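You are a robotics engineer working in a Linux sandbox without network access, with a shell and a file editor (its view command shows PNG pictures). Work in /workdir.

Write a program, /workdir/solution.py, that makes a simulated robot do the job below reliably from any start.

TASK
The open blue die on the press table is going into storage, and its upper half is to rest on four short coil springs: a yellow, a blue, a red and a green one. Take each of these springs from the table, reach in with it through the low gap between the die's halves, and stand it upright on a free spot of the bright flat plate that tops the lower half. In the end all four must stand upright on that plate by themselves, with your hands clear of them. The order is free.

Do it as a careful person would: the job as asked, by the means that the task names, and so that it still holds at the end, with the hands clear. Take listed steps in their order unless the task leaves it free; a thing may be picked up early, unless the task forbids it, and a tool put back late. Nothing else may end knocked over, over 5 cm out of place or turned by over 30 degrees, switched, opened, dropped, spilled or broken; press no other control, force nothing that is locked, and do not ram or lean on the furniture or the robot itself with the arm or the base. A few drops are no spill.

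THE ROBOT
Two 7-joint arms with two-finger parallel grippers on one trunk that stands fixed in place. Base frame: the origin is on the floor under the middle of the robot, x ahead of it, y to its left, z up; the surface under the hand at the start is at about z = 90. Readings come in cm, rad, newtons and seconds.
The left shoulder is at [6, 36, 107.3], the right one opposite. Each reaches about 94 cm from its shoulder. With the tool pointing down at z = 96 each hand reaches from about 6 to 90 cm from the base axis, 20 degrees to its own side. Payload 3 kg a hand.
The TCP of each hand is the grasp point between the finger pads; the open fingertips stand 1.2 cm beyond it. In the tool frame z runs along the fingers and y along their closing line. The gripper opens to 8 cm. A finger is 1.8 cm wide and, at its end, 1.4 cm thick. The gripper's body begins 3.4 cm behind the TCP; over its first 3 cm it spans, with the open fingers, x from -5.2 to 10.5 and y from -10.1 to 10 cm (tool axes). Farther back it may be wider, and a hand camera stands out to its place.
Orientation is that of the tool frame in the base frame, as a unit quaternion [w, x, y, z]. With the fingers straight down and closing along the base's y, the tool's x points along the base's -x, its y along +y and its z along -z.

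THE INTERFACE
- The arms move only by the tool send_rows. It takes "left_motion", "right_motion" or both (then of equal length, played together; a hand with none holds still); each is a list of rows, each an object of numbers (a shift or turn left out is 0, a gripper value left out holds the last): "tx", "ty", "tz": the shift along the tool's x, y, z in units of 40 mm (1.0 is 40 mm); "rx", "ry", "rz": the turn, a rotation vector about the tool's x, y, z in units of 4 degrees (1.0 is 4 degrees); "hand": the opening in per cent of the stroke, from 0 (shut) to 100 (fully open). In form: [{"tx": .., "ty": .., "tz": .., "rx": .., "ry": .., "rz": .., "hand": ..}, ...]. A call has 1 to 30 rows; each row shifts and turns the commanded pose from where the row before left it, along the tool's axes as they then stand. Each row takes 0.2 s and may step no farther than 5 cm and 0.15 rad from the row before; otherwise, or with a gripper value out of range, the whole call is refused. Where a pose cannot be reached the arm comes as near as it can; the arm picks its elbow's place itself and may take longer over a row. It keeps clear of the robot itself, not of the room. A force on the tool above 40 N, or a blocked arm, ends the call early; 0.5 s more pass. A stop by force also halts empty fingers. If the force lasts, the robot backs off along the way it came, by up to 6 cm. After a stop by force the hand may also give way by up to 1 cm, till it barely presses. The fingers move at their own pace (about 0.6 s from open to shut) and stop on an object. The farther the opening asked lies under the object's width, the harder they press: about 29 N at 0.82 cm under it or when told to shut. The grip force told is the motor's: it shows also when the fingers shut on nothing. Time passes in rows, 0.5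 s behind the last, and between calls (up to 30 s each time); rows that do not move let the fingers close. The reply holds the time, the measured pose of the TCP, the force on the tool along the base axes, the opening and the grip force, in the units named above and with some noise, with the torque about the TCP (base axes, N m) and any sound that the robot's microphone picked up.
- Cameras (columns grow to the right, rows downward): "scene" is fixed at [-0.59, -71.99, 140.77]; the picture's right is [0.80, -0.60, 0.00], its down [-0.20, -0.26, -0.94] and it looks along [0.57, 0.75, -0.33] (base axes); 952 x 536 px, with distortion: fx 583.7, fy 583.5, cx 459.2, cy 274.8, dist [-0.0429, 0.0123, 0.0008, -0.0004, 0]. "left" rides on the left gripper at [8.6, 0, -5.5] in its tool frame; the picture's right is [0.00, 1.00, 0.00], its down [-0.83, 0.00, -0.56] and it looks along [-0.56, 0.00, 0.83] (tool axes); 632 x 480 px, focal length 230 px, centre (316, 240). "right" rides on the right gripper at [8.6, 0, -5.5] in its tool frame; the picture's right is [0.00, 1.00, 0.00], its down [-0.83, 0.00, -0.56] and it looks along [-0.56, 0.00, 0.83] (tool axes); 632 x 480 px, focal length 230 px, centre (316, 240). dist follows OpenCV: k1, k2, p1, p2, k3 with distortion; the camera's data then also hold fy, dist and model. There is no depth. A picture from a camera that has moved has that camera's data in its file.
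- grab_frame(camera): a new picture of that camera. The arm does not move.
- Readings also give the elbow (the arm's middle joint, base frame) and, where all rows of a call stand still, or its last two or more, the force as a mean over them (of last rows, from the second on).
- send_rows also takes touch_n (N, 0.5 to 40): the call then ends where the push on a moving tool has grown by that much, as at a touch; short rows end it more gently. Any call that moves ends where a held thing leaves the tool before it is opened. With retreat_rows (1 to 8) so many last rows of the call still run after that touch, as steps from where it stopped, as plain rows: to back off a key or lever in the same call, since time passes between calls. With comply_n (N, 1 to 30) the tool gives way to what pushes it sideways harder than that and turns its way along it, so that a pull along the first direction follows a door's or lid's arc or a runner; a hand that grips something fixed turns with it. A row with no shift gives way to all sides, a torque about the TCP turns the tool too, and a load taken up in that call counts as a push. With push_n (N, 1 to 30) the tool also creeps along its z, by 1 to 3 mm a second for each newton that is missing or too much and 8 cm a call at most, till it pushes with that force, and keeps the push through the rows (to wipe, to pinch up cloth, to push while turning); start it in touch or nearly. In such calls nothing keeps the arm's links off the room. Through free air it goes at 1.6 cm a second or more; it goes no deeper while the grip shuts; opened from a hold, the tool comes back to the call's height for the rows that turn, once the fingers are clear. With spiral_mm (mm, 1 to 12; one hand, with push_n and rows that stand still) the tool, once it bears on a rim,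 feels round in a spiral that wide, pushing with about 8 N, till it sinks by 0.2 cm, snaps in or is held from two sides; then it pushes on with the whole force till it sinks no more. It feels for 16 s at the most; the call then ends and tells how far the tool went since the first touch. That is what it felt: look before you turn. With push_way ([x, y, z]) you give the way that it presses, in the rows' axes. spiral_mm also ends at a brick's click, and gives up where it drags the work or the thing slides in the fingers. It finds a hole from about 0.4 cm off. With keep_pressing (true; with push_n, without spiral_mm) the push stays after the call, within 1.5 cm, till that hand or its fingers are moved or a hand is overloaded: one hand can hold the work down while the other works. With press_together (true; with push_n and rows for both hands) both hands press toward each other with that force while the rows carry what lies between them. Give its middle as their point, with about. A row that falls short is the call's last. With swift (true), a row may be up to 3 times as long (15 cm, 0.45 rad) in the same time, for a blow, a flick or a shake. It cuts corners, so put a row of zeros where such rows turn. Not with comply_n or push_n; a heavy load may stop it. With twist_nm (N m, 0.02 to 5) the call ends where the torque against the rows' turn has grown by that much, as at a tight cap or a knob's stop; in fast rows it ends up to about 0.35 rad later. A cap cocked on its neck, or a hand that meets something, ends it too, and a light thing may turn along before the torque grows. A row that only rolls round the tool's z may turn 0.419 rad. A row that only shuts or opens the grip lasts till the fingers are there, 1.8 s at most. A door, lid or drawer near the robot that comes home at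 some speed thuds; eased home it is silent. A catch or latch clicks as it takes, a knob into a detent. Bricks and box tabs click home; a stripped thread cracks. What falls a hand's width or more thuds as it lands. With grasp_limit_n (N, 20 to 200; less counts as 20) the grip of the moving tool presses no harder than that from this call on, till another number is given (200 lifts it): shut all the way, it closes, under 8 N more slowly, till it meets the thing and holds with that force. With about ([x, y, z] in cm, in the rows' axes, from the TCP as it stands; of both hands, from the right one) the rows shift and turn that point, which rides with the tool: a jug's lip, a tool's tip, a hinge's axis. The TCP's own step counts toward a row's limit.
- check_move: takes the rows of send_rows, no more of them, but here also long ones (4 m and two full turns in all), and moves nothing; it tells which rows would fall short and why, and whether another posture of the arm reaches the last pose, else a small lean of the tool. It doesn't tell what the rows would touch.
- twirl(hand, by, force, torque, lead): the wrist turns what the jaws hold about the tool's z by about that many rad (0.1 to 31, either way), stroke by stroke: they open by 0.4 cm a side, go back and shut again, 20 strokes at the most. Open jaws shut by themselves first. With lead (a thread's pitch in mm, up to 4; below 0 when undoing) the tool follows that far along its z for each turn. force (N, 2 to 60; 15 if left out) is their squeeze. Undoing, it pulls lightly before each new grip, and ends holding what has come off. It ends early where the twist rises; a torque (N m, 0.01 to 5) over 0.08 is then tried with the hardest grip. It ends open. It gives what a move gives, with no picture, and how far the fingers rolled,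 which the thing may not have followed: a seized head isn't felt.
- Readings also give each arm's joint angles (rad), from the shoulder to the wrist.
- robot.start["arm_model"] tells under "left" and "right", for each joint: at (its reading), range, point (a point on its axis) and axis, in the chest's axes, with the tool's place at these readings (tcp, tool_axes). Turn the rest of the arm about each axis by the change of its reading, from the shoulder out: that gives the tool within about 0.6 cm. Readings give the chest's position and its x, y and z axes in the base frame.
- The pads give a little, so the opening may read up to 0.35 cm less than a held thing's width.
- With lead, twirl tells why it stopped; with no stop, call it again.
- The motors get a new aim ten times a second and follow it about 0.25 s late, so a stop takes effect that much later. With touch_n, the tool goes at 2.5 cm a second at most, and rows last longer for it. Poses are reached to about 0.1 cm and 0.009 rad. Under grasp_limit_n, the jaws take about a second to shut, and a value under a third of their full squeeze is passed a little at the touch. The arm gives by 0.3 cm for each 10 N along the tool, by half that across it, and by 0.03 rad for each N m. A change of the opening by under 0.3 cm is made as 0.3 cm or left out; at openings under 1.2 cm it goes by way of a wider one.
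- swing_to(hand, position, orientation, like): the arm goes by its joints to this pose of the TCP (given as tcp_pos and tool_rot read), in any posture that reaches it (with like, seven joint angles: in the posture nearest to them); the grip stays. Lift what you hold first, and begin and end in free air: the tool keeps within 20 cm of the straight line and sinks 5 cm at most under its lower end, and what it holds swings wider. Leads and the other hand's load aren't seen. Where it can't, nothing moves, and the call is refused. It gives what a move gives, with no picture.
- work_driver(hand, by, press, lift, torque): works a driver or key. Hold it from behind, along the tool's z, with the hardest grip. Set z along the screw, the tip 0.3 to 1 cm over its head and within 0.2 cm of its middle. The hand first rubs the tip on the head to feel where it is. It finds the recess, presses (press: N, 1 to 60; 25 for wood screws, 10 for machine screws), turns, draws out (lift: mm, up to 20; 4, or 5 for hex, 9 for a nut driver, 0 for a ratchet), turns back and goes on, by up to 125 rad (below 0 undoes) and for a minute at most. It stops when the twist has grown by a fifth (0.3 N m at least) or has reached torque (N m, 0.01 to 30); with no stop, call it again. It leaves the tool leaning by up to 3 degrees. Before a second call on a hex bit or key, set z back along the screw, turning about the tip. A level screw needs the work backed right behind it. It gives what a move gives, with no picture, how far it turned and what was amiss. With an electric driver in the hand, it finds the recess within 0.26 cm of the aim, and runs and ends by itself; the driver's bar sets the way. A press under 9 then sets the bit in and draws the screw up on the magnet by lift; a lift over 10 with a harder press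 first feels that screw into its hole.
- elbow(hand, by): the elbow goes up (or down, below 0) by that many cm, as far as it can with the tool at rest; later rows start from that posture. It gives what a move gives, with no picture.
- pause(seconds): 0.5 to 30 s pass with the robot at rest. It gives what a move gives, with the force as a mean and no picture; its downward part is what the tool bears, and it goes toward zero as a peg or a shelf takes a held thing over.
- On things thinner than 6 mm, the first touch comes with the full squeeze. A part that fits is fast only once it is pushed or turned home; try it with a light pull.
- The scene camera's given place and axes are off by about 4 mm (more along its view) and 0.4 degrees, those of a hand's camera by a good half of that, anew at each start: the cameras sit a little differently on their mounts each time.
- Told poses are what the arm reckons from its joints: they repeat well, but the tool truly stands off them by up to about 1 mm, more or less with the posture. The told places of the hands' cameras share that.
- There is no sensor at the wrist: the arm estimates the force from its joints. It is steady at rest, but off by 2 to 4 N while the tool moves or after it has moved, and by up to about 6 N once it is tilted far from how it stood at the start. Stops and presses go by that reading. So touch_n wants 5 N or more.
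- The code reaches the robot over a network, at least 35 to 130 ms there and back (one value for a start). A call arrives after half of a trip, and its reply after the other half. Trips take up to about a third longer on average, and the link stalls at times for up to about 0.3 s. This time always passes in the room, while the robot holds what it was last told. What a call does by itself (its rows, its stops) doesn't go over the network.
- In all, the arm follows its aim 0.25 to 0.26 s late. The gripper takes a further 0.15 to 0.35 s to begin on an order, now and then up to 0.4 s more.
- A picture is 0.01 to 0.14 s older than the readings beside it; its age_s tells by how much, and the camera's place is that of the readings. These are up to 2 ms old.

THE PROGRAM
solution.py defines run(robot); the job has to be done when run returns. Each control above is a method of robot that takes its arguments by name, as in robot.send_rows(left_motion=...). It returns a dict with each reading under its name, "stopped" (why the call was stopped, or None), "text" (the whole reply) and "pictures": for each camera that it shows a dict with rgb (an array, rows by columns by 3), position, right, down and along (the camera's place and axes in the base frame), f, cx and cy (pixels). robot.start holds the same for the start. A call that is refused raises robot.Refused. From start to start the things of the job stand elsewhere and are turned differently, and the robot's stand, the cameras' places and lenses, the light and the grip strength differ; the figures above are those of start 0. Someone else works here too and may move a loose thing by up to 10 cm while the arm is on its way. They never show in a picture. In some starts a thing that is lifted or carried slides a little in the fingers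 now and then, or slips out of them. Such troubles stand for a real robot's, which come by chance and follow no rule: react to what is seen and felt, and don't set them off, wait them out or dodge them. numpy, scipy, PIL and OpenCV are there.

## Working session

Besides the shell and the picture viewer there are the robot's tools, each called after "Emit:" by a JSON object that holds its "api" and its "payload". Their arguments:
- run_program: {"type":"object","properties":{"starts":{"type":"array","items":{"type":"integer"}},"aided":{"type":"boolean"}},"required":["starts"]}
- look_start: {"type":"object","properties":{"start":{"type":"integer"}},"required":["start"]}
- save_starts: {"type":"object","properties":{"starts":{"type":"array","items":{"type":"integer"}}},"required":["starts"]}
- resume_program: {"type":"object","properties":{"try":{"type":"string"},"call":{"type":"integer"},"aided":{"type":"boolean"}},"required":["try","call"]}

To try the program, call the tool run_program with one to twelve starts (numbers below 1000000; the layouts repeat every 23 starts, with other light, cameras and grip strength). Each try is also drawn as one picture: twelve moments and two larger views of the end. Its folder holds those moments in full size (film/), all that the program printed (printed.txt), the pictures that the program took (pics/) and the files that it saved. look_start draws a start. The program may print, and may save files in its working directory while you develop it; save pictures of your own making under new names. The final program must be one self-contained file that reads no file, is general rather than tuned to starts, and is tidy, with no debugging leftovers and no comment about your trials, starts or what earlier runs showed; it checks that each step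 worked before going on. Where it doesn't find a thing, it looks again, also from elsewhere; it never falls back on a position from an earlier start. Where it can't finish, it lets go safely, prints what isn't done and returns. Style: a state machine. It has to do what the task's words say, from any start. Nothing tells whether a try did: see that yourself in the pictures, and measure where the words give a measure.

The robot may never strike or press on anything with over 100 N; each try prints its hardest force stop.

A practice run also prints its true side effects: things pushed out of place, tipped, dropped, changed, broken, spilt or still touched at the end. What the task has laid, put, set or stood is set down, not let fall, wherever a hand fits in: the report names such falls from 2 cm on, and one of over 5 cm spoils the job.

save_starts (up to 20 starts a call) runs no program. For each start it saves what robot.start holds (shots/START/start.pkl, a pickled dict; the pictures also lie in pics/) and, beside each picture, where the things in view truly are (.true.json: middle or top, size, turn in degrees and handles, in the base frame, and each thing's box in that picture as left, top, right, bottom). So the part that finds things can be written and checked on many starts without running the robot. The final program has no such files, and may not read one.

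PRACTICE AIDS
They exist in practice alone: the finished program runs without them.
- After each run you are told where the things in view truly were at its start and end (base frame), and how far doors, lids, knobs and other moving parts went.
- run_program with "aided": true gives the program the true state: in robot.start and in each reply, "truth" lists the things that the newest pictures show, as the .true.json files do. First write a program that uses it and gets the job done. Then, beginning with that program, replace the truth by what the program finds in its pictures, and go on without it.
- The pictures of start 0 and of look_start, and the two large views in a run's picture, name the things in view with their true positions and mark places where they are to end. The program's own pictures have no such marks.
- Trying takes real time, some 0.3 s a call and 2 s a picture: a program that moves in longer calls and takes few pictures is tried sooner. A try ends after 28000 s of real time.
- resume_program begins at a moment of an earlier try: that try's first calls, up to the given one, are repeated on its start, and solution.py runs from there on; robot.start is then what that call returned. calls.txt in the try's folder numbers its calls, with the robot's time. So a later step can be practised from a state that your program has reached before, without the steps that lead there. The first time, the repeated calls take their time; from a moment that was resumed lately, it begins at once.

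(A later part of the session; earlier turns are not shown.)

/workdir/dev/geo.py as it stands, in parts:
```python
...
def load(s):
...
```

View /workdir/dev/a.png

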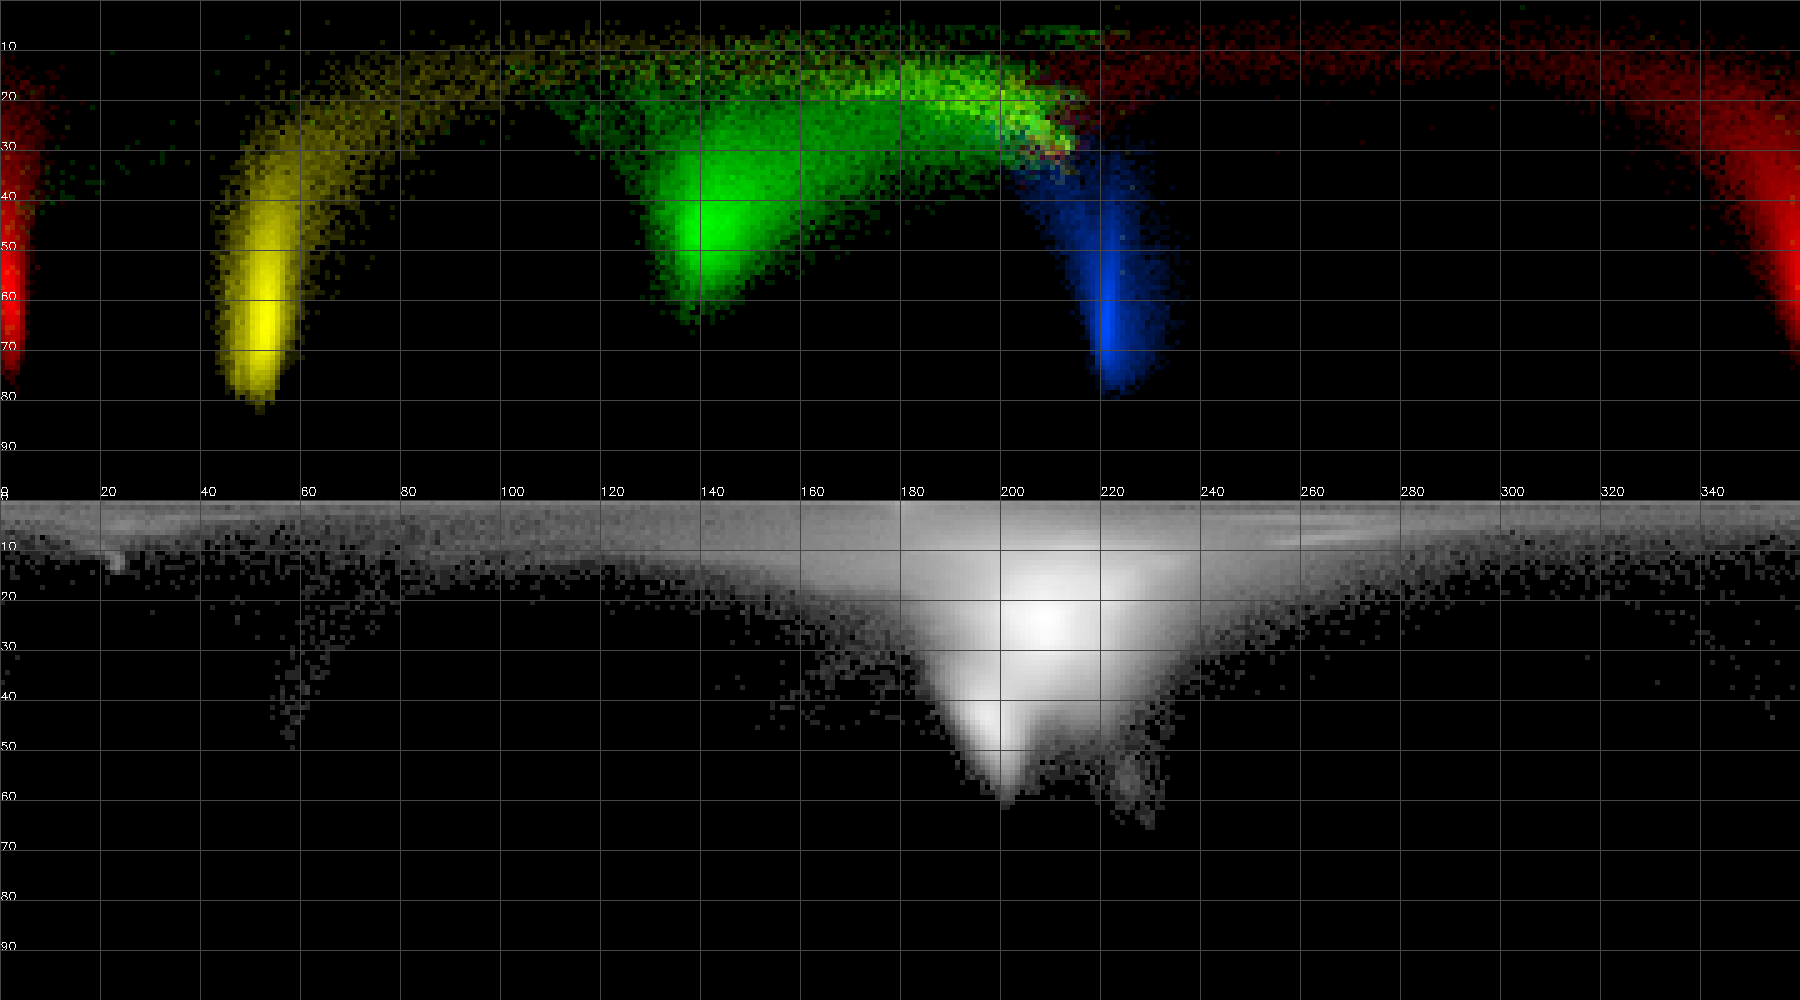

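```bash
cd /workdir; ls; ls dev runs shots | head -100; cat dev/kin.py; cat dev/exp_common.py; cat dev/exp.py; cat dev/geo.py; cat dev/mont.py
```

```text
dev
pics
runs
shots
solution.py
start0
dev:
a.png
b.png
exp.py
exp_common.py
geo.py
kin.py
m_right.png
m_scene.png
mont.py

runs:
003_start0
004_start0

shots:
0
1
10
11
12
13
14
15
16
17
18
19
2
20
21
22
23
24
25
26
27
28
29
3
30
31
32
33
34
35
36
37
38
39
4
5
6
7
8
9
import numpy as np
from scipy.spatial.transform import Rotation as Rot
def mdh(a,d,al,th):
    ca,sa,c,s=np.cos(al),np.sin(al),np.cos(th),np.sin(th)
    return np.array([[c,-s,0,a],[s*ca,c*ca,-sa,-d*sa],[s*sa,c*sa,ca,d*ca],[0,0,0,1]])
DH=[(0,0,0),(0,0,-np.pi/2),(0,31.6,np.pi/2),(8.25,0,np.pi/2),(-8.25,38.4,-np.pi/2),(0,0,np.pi/2),(8.8,0,np.pi/2)]
def real(side,q):
    m=1 if side=='right' else -1
    return np.array([m*q[0],q[1],m*q[2],-q[3],m*q[4],np.pi-q[5],m*(q[6]+np.pi/4)])
def frames(side,q):
    m=1 if side=='right' else -1
    T=np.eye(4);T[:3,3]=[6,-36*m,107.3];F=[]
    for (a,d,al),th in zip(DH,real(side,q)):
        T=T@mdh(a,d,al,th);F.append(T)
    F.append(T@mdh(0,20.7,0,np.pi-m*np.pi/4))
    return F
def quat2R(q): return Rot.from_quat([q[1],q[2],q[3],q[0]]).as_matrix()

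LO=np.array([-2.862,-1.728,-2.862,0.105,-2.862,-0.576,-3.648]);HI=np.array([2.862,1.728,2.862,3.037,2.862,3.124,2.077])
def unreal(side,r):
    m=1 if side=='right' else -1
    return np.stack([m*r[...,0],r[...,1],m*r[...,2],-r[...,3],m*r[...,4],np.pi-r[...,5],m*r[...,6]-np.pi/4],-1)
def toolR(yaw,pitch):
    y,p=np.radians([yaw,pitch])
    z=np.array([np.cos(y)*np.cos(p),np.sin(y)*np.cos(p),-np.sin(p)])
    x=np.array([np.cos(y)*np.sin(p),np.sin(y)*np.sin(p),np.cos(p)])
    return np.c_[x,np.cross(z,x),z]
def wrap(a): return (a+np.pi)%(2*np.pi)-np.pi
def dot(a,b): return (a*b).sum(-1)
def ik_all(side,pos,R,n=140):
    m=1 if side=='right' else -1
    S=np.array([6,-36*m,107.3])
    q7=np.linspace(-2.86,2.86,n)
    a=q7+np.pi-m*np.pi/4
    z7=R[:,2]
    x6=np.cos(a)[:,None]*R[:,0]-np.sin(a)[:,None]*R[:,1]
    y6=-z7;z6=np.cross(x6,y6)
    W=pos-20.7*z7-8.8*x6-S
    L=np.linalg.norm(W,axis=1)
    l1,l2=np.hypot(31.6,8.25),np.hypot(38.4,8.25)
    out=[]
    with np.errstate(invalid='ignore'):
        g=np.arccos((l1**2+l2**2-L**2)/(2*l1*l2))
        q4=g+np.arctan2(31.6,8.25)+np.arctan2(38.4,8.25)-2*np.pi
        b=np.arccos((l2**2+L**2-l1**2)/(2*l2*L))+np.arctan2(8.25,38.4)
        u=W/L[:,None]
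        ux,uy=dot(u,x6),dot(u,y6)
        h=np.arccos(np.cos(b)/np.hypot(ux,uy));ph=np.arctan2(ux,uy)
        for sg in (1,-1):
            q6=(ph+sg*h)%(2*np.pi)
            z5=np.sin(q6)[:,None]*x6+np.cos(q6)[:,None]*y6
            x5=np.cos(q6)[:,None]*x6-np.sin(q6)[:,None]*y6
            x4=-(u-dot(u,z5)[:,None]*z5);x4/=np.linalg.norm(x4,axis=1)[:,None]
            z4=np.cross(x4,z5)
            q5=np.arctan2(-dot(x5,z4),dot(x5,x4))
            x3=np.cos(q4)[:,None]*x4-np.sin(q4)[:,None]*z5
            z3=np.sin(q4)[:,None]*x4+np.cos(q4)[:,None]*z5
            for s2 in (1,-1):
                q2=s2*np.arccos(np.clip(z3[:,2],-1,1));q1=np.arctan2(s2*z3[:,1],s2*z3[:,0])
                z2=np.c_[-np.sin(q1),np.cos(q1),0*q1];x2=np.cross(z2,z3)
                q3=np.arctan2(dot(x3,z2),dot(x3,x2))
                out.append(unreal(side,np.c_[q1,q2,q3,q4,q5,q6,q7]))
    Q=np.vstack(out);Q=Q[np.isfinite(Q).all(1)]
    return Q[((Q>=LO)&(Q<=HI)).all(1)]
def frames_b(side,Q):
    m=1 if side=='right' else -1
    Rr=real(side,Q.T).T
    T=np.tile(np.eye(4),(len(Q),1,1));T[:,:3,3]=[6,-36*m,107.3];F=[]
    for i,(a,d,al) in enumerate(DH):
        Z=np.tile(np.eye(4),(len(Q),1,1));c,s=np.cos(Rr[:,i]),np.sin(Rr[:,i]);Z[:,0,0]=c;Z[:,1,1]=c;Z[:,0,1]=-s;Z[:,1,0]=s
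        T=T@mdh(a,d,al,0)@Z;F.append(T)
    F.append(T@mdh(0,20.7,0,np.pi-m*np.pi/4))
    return np.stack(F,1)
SPH=np.array([(1,0,0,6,6.5),(1,0,0,-6,6.5),(1,0,-12,0,6),(1,0,-19,0,6),(2,0,0,-7,6),(2,8.25,5.5,0,5.8),(3,0,0,5.5,5.8),(3,0,0,0,5.8),(3,-8.25,7,0,6),(3,-8.25,13,0,6),
 (4,0,0,-21,5.8),(4,0,4.5,-17,4.5),(4,0,8,-12,3.5),(4,0,9,-7,3.5),(4,0,8.2,0,5),(4,0,4,0,5),
 (5,0,0,0.5,5.2),(5,4.4,0,0.5,5.2),(5,8.8,3.5,0,4.9),(5,8.8,-1.2,0,4.9),(6,0,0,7,4.6),(6,4,4,8.3,3),(6,6,6,8.3,2.6)])
def spheres(side,Q):
    F=frames_b(side,np.atleast_2d(Q))[:,SPH[:,0].astype(int)]
    return np.einsum('nkij,kj->nki',F[...,:3,:3],SPH[:,1:4])+F[...,:3,3]
BOX=np.array([(-53,60,-150,150,0,90),(-25,25,-40,32,90,92.5),(-23.5,23.5,-26.5,26.5,92,106),(-23,23,-23,23,100,111),(-12.3,12.3,-15.5,15.5,129,136),(-23,23,-26.5,26.5,135,150),(-29,60,-90,90,144,250),(-21.5,-17.5,18.5,23,124.5,136),(-21.5,-17.5,-23,-18.5,124.5,136),(-27,27,28,60,133,150),(-27,27,-60,-28,133,150)])
def clear(side,Q,die):
    P=spheres(side,Q)-[die[0],die[1],0]
    d=np.maximum(BOX[:,0::2]-P[...,None,:],P[...,None,:]-BOX[:,1::2])
    d=np.linalg.norm(np.maximum(d,0),axis=-1)+np.minimum(d.max(-1),0)-SPH[:,4][:,None]
    return d.min((1,2))
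def margin(Q): return np.minimum(Q-LO,HI-Q).min(-1)
def jac(side,q):
    F=frames(side,q);m=1 if side=='right' else -1
    sg=np.array([m,1,m,-1,m,-1,m]);p=F[-1][:3,3]
    Z=np.array([f[:3,2] for f in F[:7]])*sg[:,None];O=np.array([f[:3,3] for f in F[:7]])
    return F[-1],np.vstack([np.cross(Z,p-O).T,Z.T])
def track(side,q,pos,R,step=1.):
    q=np.array(q,float);T=frames(side,q)[-1];p0,R0=T[:3,3],T[:3,:3]
    rv=Rot.from_matrix(R0.T@R).as_rotvec();pos=np.array(pos,float)
    n=max(1,int(np.ceil(max(np.linalg.norm(pos-p0)/step,np.linalg.norm(rv)/(0.04*step)))))
    out=[]
    for i in range(1,n+1):
        pi,Ri=p0+(pos-p0)*i/n,R0@Rot.from_rotvec(rv*i/n).as_matrix()
        for _ in range(2):
            T,J=jac(side,q);e=np.r_[pi-T[:3,3],Rot.from_matrix(Ri@T[:3,:3].T).as_rotvec()]
            q=q+np.linalg.pinv(J)@e
        out.append(q)
    return np.array(out)

import time
np.set_printoptions(precision=2,suppress=True,linewidth=200)
class X:
    def __init__(s,robot):
        s.r=robot;s.last=robot.start
    def pose(s,side): return np.array(s.last[side+'_tcp_pos']),quat2R(s.last[side+'_tool_rot'])
    def q(s,side): return np.array(s.last[side+'_joint angles'])
    def log(s,side,tag=''):
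        p,R=s.pose(side)
        print(tag,side,'t=%.1f'%s.last['t'],p,'yaw %.1f pitch %.1f'%(np.degrees(np.arctan2(R[1,2],R[0,2])),-np.degrees(np.arcsin(R[2,2]))),'q',s.q(side),'el',s.last[side+'_elbow'],'F',s.last[side+'_ft_force'],'w',s.last[side+'_gripper_width'],s.last['stopped'],list(s.last.get('pictures',{})))
    def rows(s,side,pos,R,step=3.,ang=0.1,hand=None):
        p0,R0=s.pose(side);pos=np.array(pos,float)
        rv=Rot.from_matrix(R0.T@R).as_rotvec()
        n=max(1,int(np.ceil(max(np.linalg.norm(pos-p0)/step,np.linalg.norm(rv)/ang))))
        rows=[]
        for i in range(n):
            Ri=R0@Rot.from_rotvec(rv*i/n).as_matrix()
            t=Ri.T@(pos-p0)/n/4;r=np.degrees(rv/n)/4
            row=dict(zip(('tx','ty','tz','rx','ry','rz'),map(float,[*t,*r])))
            if hand is not None: row['hand']=hand
            rows.append(row)
        return rows
    def move(s,side,pos,R=None,step=3.,ang=0.1,hand=None,chunk=30,**kw):
        if R is None: R=s.pose(side)[1]
        rows=s.rows(side,pos,R,step,ang,hand)
        for i in range(0,len(rows),chunk):
            s.last=s.r.send_rows(**{side+'_motion':rows[i:i+chunk]},**kw);s.log(side,'  move')
            if s.last['stopped']: print(s.last['text']);break
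    def grip(s,side,v,**kw):
        s.last=s.r.send_rows(**{side+'_motion':[{'hand':v}]},**kw);s.log(side,'  grip');print('   grasp force',s.last[side+'_grasp_force'])
    def swing(s,side,pos,R,like):
        x,y,z,w=Rot.from_matrix(R).as_quat()
        Q=ik_all(side,np.array(pos,float),R,400);like=Q[np.argmin(np.linalg.norm(Q-like,axis=1))]
        print('like',like)
        try:
            s.last=s.r.swing_to(hand=side,position=[float(v) for v in pos],orientation=[float(w),float(x),float(y),float(z)],like=[float(v) for v in like]);s.log(side,'  swing')
        except s.r.Refused as e: print('refused',e)
    def pic(s,cam):
        r=s.r.grab_frame(camera=cam);return r

def springs(r):
    return sorted([t for t in r['truth'] if t['name']=='short die spring'],key=lambda t:-t['centre'][1])
def run(robot):
    x=X(robot)
    x.move('left',(25,58,135))
    x.swing('right',(43,8,120),toolR(0,30),[-0.5,0.75,1.6,2.1,-1.85,1.6,-1.2])
    for pitch in (30,24,36):
        R=toolR(0,pitch)
        x.move('right',(58,10,114.6),R)
        x.move('right',(76,10,114.6),R,touch_n=8)
        print('UP');x.move('right',(76,10,118),R,step=0.15,touch_n=6)
        x.move('right',(76,10,114.6),R)
        print('DOWN');x.move('right',(76,10,111.5),R,step=0.15,touch_n=6)
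        x.move('right',(76,10,114.6),R)
        x.move('right',(58,10,114.6),R)
    R=toolR(0,30)
    x.move('right',(45,10,116),R)
    x.move('right',(35,21.8,104),R)
    r=x.pic('right');print(springs(r))
    c=np.array(springs(r)[0]['centre']);g=np.array([c[0]-0.3,c[1],93.4])
    x.move('right',g-7*R[:,2],R)
    r=x.pic('right');print(springs(r))
    c=np.array(springs(r)[0]['centre']);g=np.array([c[0]-0.3,c[1],93.4])
    x.move('right',g-7*R[:,2],R)
    x.move('right',g,R,step=1.5)
    r=x.pic('right');print(springs(r))
    x.grip('right',0)
    r=x.pic('right');print(springs(r))
    x.move('right',g+[0,0,3],R,step=1.5)
    r=x.pic('right');print(springs(r))
    x.move('right',(g[0],g[1],115.2),R)
    x.move('right',(58,10.5,115.2),R)
    r=x.pic('right');print(springs(r))
    x.move('right',(80,10.5,115.0),R,touch_n=8)
    r=x.pic('right');print(springs(r));x.pic('scene')
    x.move('right',(80,10.5,113.8),R,step=0.1,touch_n=5)
    r=x.pic('right');print(springs(r))
    x.grip('right',75)
    r=x.pic('right');print(springs(r))
    x.move('right',(70,10.5,115),R)
    r=x.pic('right');print(springs(r))
    x.move('right',(55,10.5,115),R)
    r=x.pic('right');print(springs(r))
import pickle,json,cv2,numpy as np
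def load(s):
    d=pickle.load(open(f'/workdir/shots/{s}/start.pkl','rb'))
    th={}
    for c in ('scene','left','right'):
        for t in json.load(open(f'/workdir/shots/{s}/pics/000_{c}.true.json'))['things']:
            th[(t['name'],tuple(t.get('centre',t.get('top'))))]=t
    die=[t for t in th.values() if t['name']=='die nest'][0]
    spr=sorted([t['centre'] for t in th.values() if t['name']=='short die spring'],key=lambda c:-c[1])
    return d,np.array(die['top']),np.array(spr)
def proj(p,P):
    P=np.atleast_2d(P)-p['position']
    x=P@p['right'];y=P@p['down'];z=P@p['along']
    x=x/z;y=y/z
    if 'dist' in p:
        k1,k2,p1,p2,k3=p['dist'];r2=x*x+y*y;k=1+k1*r2+k2*r2*r2+k3*r2**3
        x,y=x*k+2*p1*x*y+p2*(r2+2*x*x),y*k+p1*(r2+2*y*y)+2*p2*x*y
    return np.c_[p['cx']+p['f']*x,p['cy']+p.get('fy',p['f'])*y]
def ray(p,uv):
    K=np.array([[p['f'],0,p['cx']],[0,p.get('fy',p['f']),p['cy']],[0,0,1]])
    n=cv2.undistortPoints(np.array(uv,float).reshape(-1,1,2),K,np.array(p.get('dist',np.zeros(5)),float)).reshape(-1,2)
    return n[:,:1]*p['right']+n[:,1:]*p['down']+p['along']
def onplane(p,uv,ax,val):
    r=ray(p,uv);t=(val-p['position'][ax])/r[:,ax]
    return p['position']+r*t[:,None]
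def loadpic(f):
    p=json.load(open(f[:-4]+'.json'))
    for k in ('position','right','down','along','dist'):
        if k in p: p[k]=np.array(p[k],float)
    p['rgb']=cv2.imread(f)[...,::-1].copy()
    return p
def bright(p,g=0.6): return (255*(p['rgb'][...,::-1]/255.)**g).astype(np.uint8).copy()
import cv2,sys,numpy as np
def mont(files,cols,scale=1.0,labels=None):
    ims=[cv2.imread(f) if isinstance(f,str) else f for f in files]
    ims=[cv2.resize(i,None,fx=scale,fy=scale,interpolation=cv2.INTER_AREA if scale<1 else cv2.INTER_CUBIC) for i in ims]
    h=max(i.shape[0] for i in ims);w=max(i.shape[1] for i in ims)
    rows=(len(ims)+cols-1)//cols
    o=np.zeros((rows*h,cols*w,3),np.uint8)
    for k,i in enumerate(ims):
        r,c=divmod(k,cols);o[r*h:r*h+i.shape[0],c*w:c*w+i.shape[1]]=i
        if labels: cv2.putText(o,str(labels[k]),(c*w+4,r*h+16),0,0.55,(0,255,255),1)
    return o
```

```bash
cd /workdir; ls -R runs/004_start0 | head -80; cat runs/004_start0/printed.txt | cut -c1-260 | tail -50; cat runs/004_start0/calls.txt | tail -40
```

```text
runs/004_start0:
calls.txt
film
film.png
pics
printed.txt
solution.py

runs/004_start0/film:
00_0s.png
01_8s.png
02_24s.png
03_35s.png
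04_42s.png
05_53s.png
06_67s.png
07_73s.png
08_78s.png
09_87s.png
10_93s.png
11_95s.png

runs/004_start0/pics:
000_left.json
000_left.png
000_right.json
000_right.png
000_scene.json
000_scene.png
034_right.json
034_right.png
036_right.json
036_right.png
039_right.json
039_right.png
042_right.json
042_right.png
044_right.json
044_right.png
048_right.json
048_right.png
051_right.json
051_right.png
052_scene.json
052_scene.png
054_right.json
054_right.png
056_right.json
056_right.png
059_right.json
059_right.png
061_right.json
061_right.png
  move right t=61.6 [ 76.05  10.02 114.56] yaw -0.3 pitch 35.9 q [-0.05  1.    1.28  1.25 -1.84  1.16 -1.81] el [34.19, -29.6, 122.4] F [0.1, 3.1, -1.1] w 8.0 None []
  move right t=63.8 [ 57.97   9.97 114.51] yaw -0.3 pitch 35.7 q [-0.35  0.7   1.51  1.86 -1.72  1.27 -1.48] el [28.41, -35.5, 131.1] F [1.1, 3.4, -0.7] w 8.0 None []
  move right t=65.5 [ 44.94  10.01 116.07] yaw 0.2 pitch 30.0 q [-0.53  0.58  1.83  2.14 -1.67  1.4  -1.28] el [23.51, -36.99, 134.92] F [0.0, 4.0, 1.9] w 8.0 None []
  move right t=67.5 [ 35.11  21.76 104.06] yaw 0.0 pitch 30.0 q [ 0.27  0.68  1.28  1.95 -1.72  1.56 -1.02] el [24.8, -22.7, 130.51] F [0.5, 2.7, 2.8] w 8.0 None []
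[{'name': 'short die spring', 'centre': [43.9, 21.8, 93.2], 'size': [3.9, 3.9, 6.4], 'yaw': 24.0, 'tilt': 0, 'foot_top_z': [90.0, 96.4]}, {'name': 'short die spring', 'centre': [42.7, 7.5, 93.2], 'size': [3.9, 3.9, 6.4], 'yaw': 71.0, 'tilt': 0, 'foot_top_z': [
  move right t=68.8 [37.47 21.8  96.88] yaw 0.3 pitch 30.1 q [ 0.32  0.79  1.16  1.95 -1.84  1.53 -0.94] el [27.11, -21.1, 127.3] F [1.5, 3.5, 0.7] w 8.0 None []
[{'name': 'short die spring', 'centre': [43.9, 21.8, 93.2], 'size': [3.9, 3.9, 6.4], 'yaw': 24.0, 'tilt': 0, 'foot_top_z': [90.0, 96.4]}, {'name': 'short die spring', 'centre': [42.7, 7.5, 93.2], 'size': [3.9, 3.9, 6.4], 'yaw': 71.0, 'tilt': 0, 'foot_top_z': [
  move right t=69.7 [37.47 21.78 96.88] yaw 0.1 pitch 30.1 q [ 0.32  0.79  1.16  1.95 -1.84  1.53 -0.95] el [27.11, -21.1, 127.3] F [1.5, 3.6, 1.1] w 8.0 None []
  move right t=71.3 [43.68 21.76 93.47] yaw -0.5 pitch 29.7 q [ 0.31  0.87  1.06  1.86 -1.93  1.46 -0.97] el [29.2, -20.9, 124.69] F [-0.4, 3.8, 1.0] w 8.0 None []
[{'name': 'short die spring', 'centre': [43.9, 21.8, 93.2], 'size': [3.9, 3.9, 6.4], 'yaw': 24.0, 'tilt': 0, 'foot_top_z': [90.0, 96.4]}, {'name': 'short die spring', 'centre': [42.7, 7.5, 93.2], 'size': [3.9, 3.9, 6.4], 'yaw': 71.0, 'tilt': 0, 'foot_top_z': [
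  grip right t=72.7 [43.67 21.79 93.45] yaw -0.4 pitch 29.7 q [ 0.31  0.87  1.06  1.86 -1.94  1.46 -0.97] el [29.2, -20.9, 124.69] F [-0.1, 4.3, 1.2] w 3.6 None []
   grasp force 28.6
[{'name': 'short die spring', 'centre': [43.9, 21.8, 93.2], 'size': [3.9, 3.9, 6.4], 'yaw': 23.0, 'tilt': 0, 'foot_top_z': [90.0, 96.4]}, {'name': 'short die spring', 'centre': [42.7, 7.5, 93.2], 'size': [3.9, 3.9, 6.4], 'yaw': 71.0, 'tilt': 0, 'foot_top_z': [
  move right t=73.8 [43.57 21.83 96.39] yaw -0.1 pitch 30.3 q [ 0.29  0.81  1.1   1.87 -1.89  1.44 -1.01] el [28.5, -21.78, 126.29] F [-0.3, 4.0, -1.1] w 3.6 None []
[{'name': 'short die spring', 'centre': [43.8, 21.8, 96.2], 'size': [3.9, 3.9, 6.4], 'yaw': 23.0, 'tilt': 1, 'foot_top_z': [92.9, 99.4]}, {'name': 'short die spring', 'centre': [42.7, 7.5, 93.2], 'size': [3.9, 3.9, 6.4], 'yaw': 71.0, 'tilt': 0, 'foot_top_z': [
  move right t=75.8 [ 43.68  21.68 115.2 ] yaw 0.2 pitch 30.0 q [ 0.12  0.6   1.35  1.77 -1.67  1.47 -1.29] el [24.29, -25.73, 132.3] F [1.4, 2.7, -1.8] w 3.59 None []
  move right t=77.8 [ 57.94  10.55 115.18] yaw -0.1 pitch 29.9 q [-0.31  0.58  1.42  1.87 -1.74  1.18 -1.4 ] el [25.9, -33.9, 133.09] F [1.0, 3.6, -0.4] w 3.59 None []
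[{'name': 'short die spring', 'centre': [58.2, 10.5, 114.9], 'size': [3.9, 3.9, 6.4], 'yaw': 23.0, 'tilt': 0, 'foot_top_z': [111.7, 118.2]}, {'name': 'short die spring', 'centre': [42.7, 7.5, 93.2], 'size': [3.9, 3.9, 6.4], 'yaw': 71.0, 'tilt': 0, 'foot_top_z'
  move right t=87.3 [ 79.93  10.56 115.07] yaw -0.1 pitch 30.0 q [ 0.07  1.02  1.14  1.07 -1.89  1.04 -1.82] el [34.2, -26.59, 120.8] F [-2.0, 2.7, -1.0] w 3.59 None []
[{'name': 'short die spring', 'centre': [80.2, 10.5, 114.8], 'size': [3.9, 3.9, 6.4], 'yaw': 23.0, 'tilt': 0, 'foot_top_z': [111.6, 118.0]}, {'name': 'short die spring', 'centre': [42.7, 7.5, 93.2], 'size': [3.9, 3.9, 6.4], 'yaw': 71.0, 'tilt': 0, 'foot_top_z'
  move right t=90.1 [ 79.97  10.52 114.47] yaw 0.4 pitch 29.9 q [ 0.06  1.02  1.13  1.08 -1.89  1.02 -1.81] el [34.29, -26.9, 120.79] F [0.4, 3.6, 0.5] w 3.59 stopped in row 10 (right hand): the force on the tool changed by as much as was asked; the commanded 
t: 90.1
left_tcp_pos: [24.9, 57.95, 135.03]
left_tool_rot: [-0.001, 0.001, 1.0, 0.0]
left_ft_force: [-0.6, -1.0, -1.8]
left_torque: [0.23, 0.05, -0.11]
left_gripper_width: 8.0
left_grasp_force: 0.1
left_joint angles: [0.15, -0.881, -0.454, 1.953, -0.38, 1.991, -0.314]
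left_elbow: [-12.91, 42.49, 133.09]
right_tcp_pos: [79.97, 10.52, 114.47]
right_tool_rot: [-0.002, 0.866, 0.002, 0.501]
right_ft_force: [0.4, 3.6, 0.5]
right_torque: [-0.16, -0.23, -0.43]
right_gripper_width: 3.59
right_grasp_force: 28.7
right_joint angles: [0.058, 1.023, 1.127, 1.084, -1.888, 1.025, -1.813]
right_elbow: [34.29, -26.9, 120.79]
right joints allow a turn about the tool's z of: [4.014, -1.745]
chest position: [0.01, 0.0, 107.3]
chest axes: [[1.0, 0.0, 0.0], [0.0, 1.0, 0.0], [0.0, 0.0, 1.0]]
stopped in row 10 (right hand): the force on the tool changed by as much as was asked; the commanded pose now lies on the row's line, as far along as the tool got
[{'name': 'short die spring', 'centre': [80.2, 10.5, 114.2], 'size': [3.9, 3.9, 6.4], 'yaw': 23.0, 'tilt': 0, 'foot_top_z': [111.0, 117.4]}, {'name': 'short die spring', 'centre': [42.7, 7.5, 93.2], 'size': [3.9, 3.9, 6.4], 'yaw': 71.0, 'tilt': 0, 'foot_top_z'
  grip right t=91.3 [ 79.97  10.52 114.48] yaw 0.4 pitch 29.9 q [ 0.06  1.02  1.13  1.08 -1.89  1.02 -1.81] el [34.29, -26.9, 120.79] F [0.0, 3.7, 0.2] w 5.99 None []
   grasp force 0.1
[{'name': 'short die spring', 'centre': [80.2, 10.5, 114.2], 'size': [3.9, 3.9, 6.4], 'yaw': 23.0, 'tilt': 0, 'foot_top_z': [111.0, 117.4]}, {'name': 'short die spring', 'centre': [42.7, 7.5, 93.2], 'size': [3.9, 3.9, 6.4], 'yaw': 71.0, 'tilt': 0, 'foot_top_z'
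  move right t=92.9 [ 70.05  10.49 114.98] yaw -0.2 pitch 29.9 q [-0.13  0.78  1.21  1.52 -1.83  1.1  -1.58] el [31.1, -31.41, 127.6] F [0.7, 3.6, 1.4] w 5.99 None []
[{'name': 'short die spring', 'centre': [80.2, 10.5, 114.2], 'size': [3.9, 3.9, 6.4], 'yaw': 23.0, 'tilt': 0, 'foot_top_z': [111.0, 117.4]}, {'name': 'short die spring', 'centre': [42.7, 7.5, 93.2], 'size': [3.9, 3.9, 6.4], 'yaw': 71.0, 'tilt': 0, 'foot_top_z'
  move right t=94.8 [ 55.    10.47 115.01] yaw -0.1 pitch 30.1 q [-0.36  0.49  1.46  1.94 -1.68  1.16 -1.35] el [23.7, -33.82, 134.71] F [0.8, 4.5, 0.9] w 5.99 None []
[{'name': 'short die spring', 'centre': [80.2, 10.5, 114.2], 'size': [3.9, 3.9, 6.4], 'yaw': 23.0, 'tilt': 0, 'foot_top_z': [111.0, 117.4]}, {'name': 'short die spring', 'centre': [42.7, 7.5, 93.2], 'size': [3.9, 3.9, 6.4], 'yaw': 71.0, 'tilt': 0, 'foot_top_z'
10 27.6 s send_rows
11 35.4 s send_rows
12 38.6 s send_rows
13 39.4 s send_rows
14 41.7 s send_rows
15 42.5 s send_rows
16 44.2 s send_rows
17 45.4 s send_rows
18 53.2 s send_rows
19 56.2 s send_rows
20 56.9 s send_rows
21 60.9 s send_rows
22 61.6 s send_rows
23 63.8 s send_rows
24 65.5 s send_rows
25 67.5 s send_rows
26 67.5 s grab_frame
27 68.8 s send_rows
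28 68.9 s grab_frame
29 69.7 s send_rows
30 71.3 s send_rows
31 71.3 s grab_frame
32 72.7 s send_rows
33 72.8 s grab_frame
34 73.8 s send_rows
35 73.9 s grab_frame
36 75.8 s send_rows
37 77.8 s send_rows
38 77.9 s grab_frame
39 87.3 s send_rows
40 87.3 s grab_frame
41 87.4 s grab_frame
42 90.1 s send_rows
43 90.2 s grab_frame
44 91.3 s send_rows
45 91.4 s grab_frame
46 92.9 s send_rows
47 93.0 s grab_frame
48 94.8 s send_rows
49 94.9 s grab_frame
```

View /workdir/start0/pics/000_scene.png

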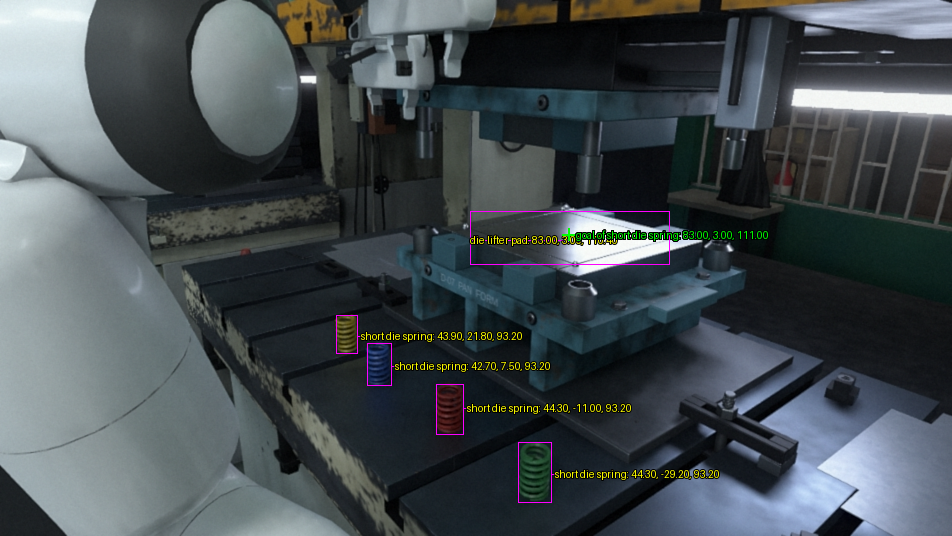

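View /workdir/start0/pics/000_left.png

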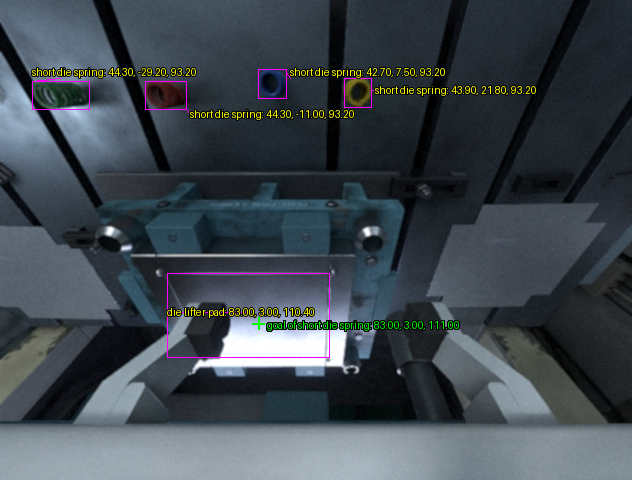

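```bash
cd /workdir; cat > /tmp/l.py <<'E'
import sys;sys.path.insert(0,'dev')
from geo import *
np.set_printoptions(precision=1,suppress=True,linewidth=200)
for s in range(23):
    d,die,spr=load(s)
    print(s,die[:2],'|',*[c[:2] for c in spr],'| L',np.array(d['left_tcp_pos']),'R',np.array(d['right_tcp_pos']), np.array(d['chest position']))
d,die,spr=load(0)
print(d.keys())
print({k:(v if k!='rgb' else v.shape) for k,v in d['pictures']['left'].items()})
for s in (0,1,2,3,24,25):
    d,die,spr=load(s)
    print({k:(v if k!='rgb' else v.shape) for k,v in d['pictures']['left'].items() if k in('f','fy','cx','cy','dist','rgb')})
E
python3 /tmp/l.py; python3 -c "import sys,numpy,scipy,cv2;print(sys.version,numpy.__version__,scipy.__version__,cv2.__version__)"
```

```text
0 [83.  3.] | [43.9 21.8] [42.7  7.5] [ 44.3 -11. ] [ 44.3 -29.2] | L [ 51.2  14.7 134.7] R [ 38.5 -13.9 141.4] [  0.    0.  107.3]
1 [83. -2.] | [43.  17.8] [42.2  0.3] [43.  -8.6] [ 41.5 -16.1] | L [ 44.5  19.5 136.1] R [ 43.  -22.4 134.6] [ -0.   -0.  107.3]
2 [78.  3.] | [40.2 29.3] [39.1 12. ] [ 39.9 -10. ] [ 40.  -25.4] | L [ 43.   22.4 138.8] R [ 32.2  -9.6 142.9] [  0.   -0.  107.3]
3 [78. -2.] | [38.3 25.5] [39.5  3.8] [ 38.2 -15.3] [ 37.8 -30.8] | L [ 39.6  10.8 138.4] R [ 43.6 -21.4 139.9] [ -0.   -0.  107.3]
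4 [78.  3.] | [39.   8.4] [39.5 -4.9] [ 38.3 -11.1] [ 39.  -25.1] | L [ 32.9   6.8 142.5] R [ 44.1 -20.2 135.4] [ -0.    0.  107.3]
5 [88. -2.] | [47.  28.2] [46.   5.7] [ 46.5 -10.7] [ 45.3 -27.9] | L [ 45.8  16.3 134.8] R [ 36.9 -18.  143.3] [  0.   -0.  107.3]
6 [83.  3.] | [44.3 26.6] [45.3 13.7] [45.9 -3.9] [ 46.5 -26.1] | L [ 43.   22.6 138.6] R [ 38.4 -14.3 142.6] [  0.   -0.  107.3]
7 [78.  8.] | [36.1 34.2] [36.5 14.6] [36.9 -3.1] [ 38.  -19.5] | L [ 42.8  22.8 140.7] R [ 40.3  -7.7 134.9] [ -0.   -0.  107.3]
8 [78. -2.] | [39.4 26. ] [40.2  5.9] [ 39.8 -10.1] [ 38.8 -16.9] | L [ 42.8  22.9 138.9] R [ 43.7 -21.  137.2] [ -0.   -0.  107.3]
9 [83.  8.] | [44.8 30.4] [44.7 15.3] [44.2  0.2] [42.6 -7.4] | L [ 35.9  19.9 145.1] R [ 47.  -12.1 137.5] [  0.   -0.  107.3]
10 [83.  8.] | [41.9 35.1] [43.  10.1] [42.6 -6.3] [ 41.5 -18.4] | L [ 48.8  25.  140.4] R [ 40.3  -7.7 137.7] [ -0.    0.  107.3]
11 [83.  8.] | [43.9 26.6] [43.  11.9] [44.3 -5.7] [ 42.3 -21.8] | L [ 48.2  24.9 137.3] R [ 46.8 -12.7 137. ] [ -0.   -0.  107.3]
12 [83.  3.] | [43.4 22.3] [42.9  0.1] [42.2 -7.9] [ 41.9 -29. ] | L [ 37.8  16.  144. ] R [ 42.7 -23.  141.7] [  0.    0.  107.3]
13 [83.  3.] | [45. 22.] [45.6 13.9] [43.7  6.7] [44.6 -8.1] | L [ 43.8  20.9 134.9] R [ 47.7  -8.9 135. ] [  0.    0.  107.3]
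14 [88. -2.] | [49.7 21.9] [48.1  3.6] [ 49.9 -10.2] [ 48.3 -19.4] | L [ 31.9  10.4 144.4] R [ 45.  -18.1 139.1] [ -0.    0.  107.3]
15 [83.  8.] | [43.  26.2] [43.6 20. ] [41.8  3.5] [ 44.  -17.7] | L [ 39.7  28.  134.4] R [ 39.3 -11.9 142.8] [ -0.   -0.  107.3]
16 [83. -2.] | [42.6  9.5] [45.1 -4.8] [ 43.6 -15. ] [ 42.9 -34.1] | L [ 31.9  10.4 144.4] R [ 44.9 -31.4 139.3] [  0.   -0.  107.3]
17 [83.  3.] | [42.1 22.6] [41.5 -1.2] [43.  -8.8] [ 41.3 -32.6] | L [ 39.8   9.8 139.2] R [ 43.5 -21.7 143. ] [  0.    0.  107.3]
18 [78.  3.] | [38.3 23.3] [38.  11.6] [ 37.5 -12.1] [ 37.6 -25.2] | L [ 43.2  21.9 142.2] R [ 43.  -22.5 140.2] [ -0.   -0.  107.3]
19 [88.  8.] | [47.8 30.5] [49.  13.2] [49.1 -6.4] [ 49.  -24.6] | L [ 41.2  25.6 139.3] R [ 39.4 -11.5 139.9] [ -0.    0.  107.3]
20 [78.  8.] | [38.  27.7] [38.4 12.1] [38.5  1.3] [ 39.6 -19.4] | L [ 41.8  24.7 144.1] R [ 31.6 -11.3 144.4] [  0.   -0.  107.3]
21 [88.  8.] | [46.  38.2] [46.4 17.7] [46.9  8.4] [46.5 -5.6] | L [ 55.4  41.5 135.8] R [ 40.9  -3.5 138.2] [ -0.    0.  107.3]
22 [83.  8.] | [41.5 30.2] [41.1 19.6] [43.  12.5] [42.3 -9.2] | L [ 42.4  35.1 143.3] R [ 40.9  -3.1 138.2] [  0.   -0.  107.3]
dict_keys(['stopped', 'text', 't', 'left_tcp_pos', 'left_tool_rot', 'left_ft_force', 'left_torque', 'left_gripper_width', 'left_grasp_force', 'left_joint angles', 'left_elbow', 'right_tcp_pos', 'right_tool_rot', 'right_ft_force', 'right_torque', 'right_gripper_width', 'right_grasp_force', 'right_joint angles', 'right_elbow', 'chest position', 'chest axes', 'pictures', 'arm_model'])
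{'position': array([ 42.6,  14.8, 140.2]), 'right': array([-0.,  1., -0.]), 'down': array([0.8, 0. , 0.6]), 'along': array([ 0.6, -0. , -0.8]), 'f': 229.6, 'cx': 316.0, 'cy': 240.0, 'age_s': 0.016, 'rgb': (480, 632, 3)}
{'f': 229.6, 'cx': 316.0, 'cy': 240.0, 'rgb': (480, 632, 3)}
{'f': 229.6, 'cx': 316.0, 'cy': 240.0, 'rgb': (480, 632, 3)}
{'f': 229.6, 'cx': 316.0, 'cy': 240.0, 'rgb': (480, 632, 3)}
{'f': 229.6, 'cx': 316.0, 'cy': 240.0, 'rgb': (480, 632, 3)}
{'f': 229.6, 'cx': 316.0, 'cy': 240.0, 'rgb': (480, 632, 3)}
{'f': 229.6, 'cx': 316.0, 'cy': 240.0, 'rgb': (480, 632, 3)}
3.13.15 (main, Aug  5 2026, 12:25:43) [GCC 15.3.0] 2.3.5 1.16.1 4.12.0
```

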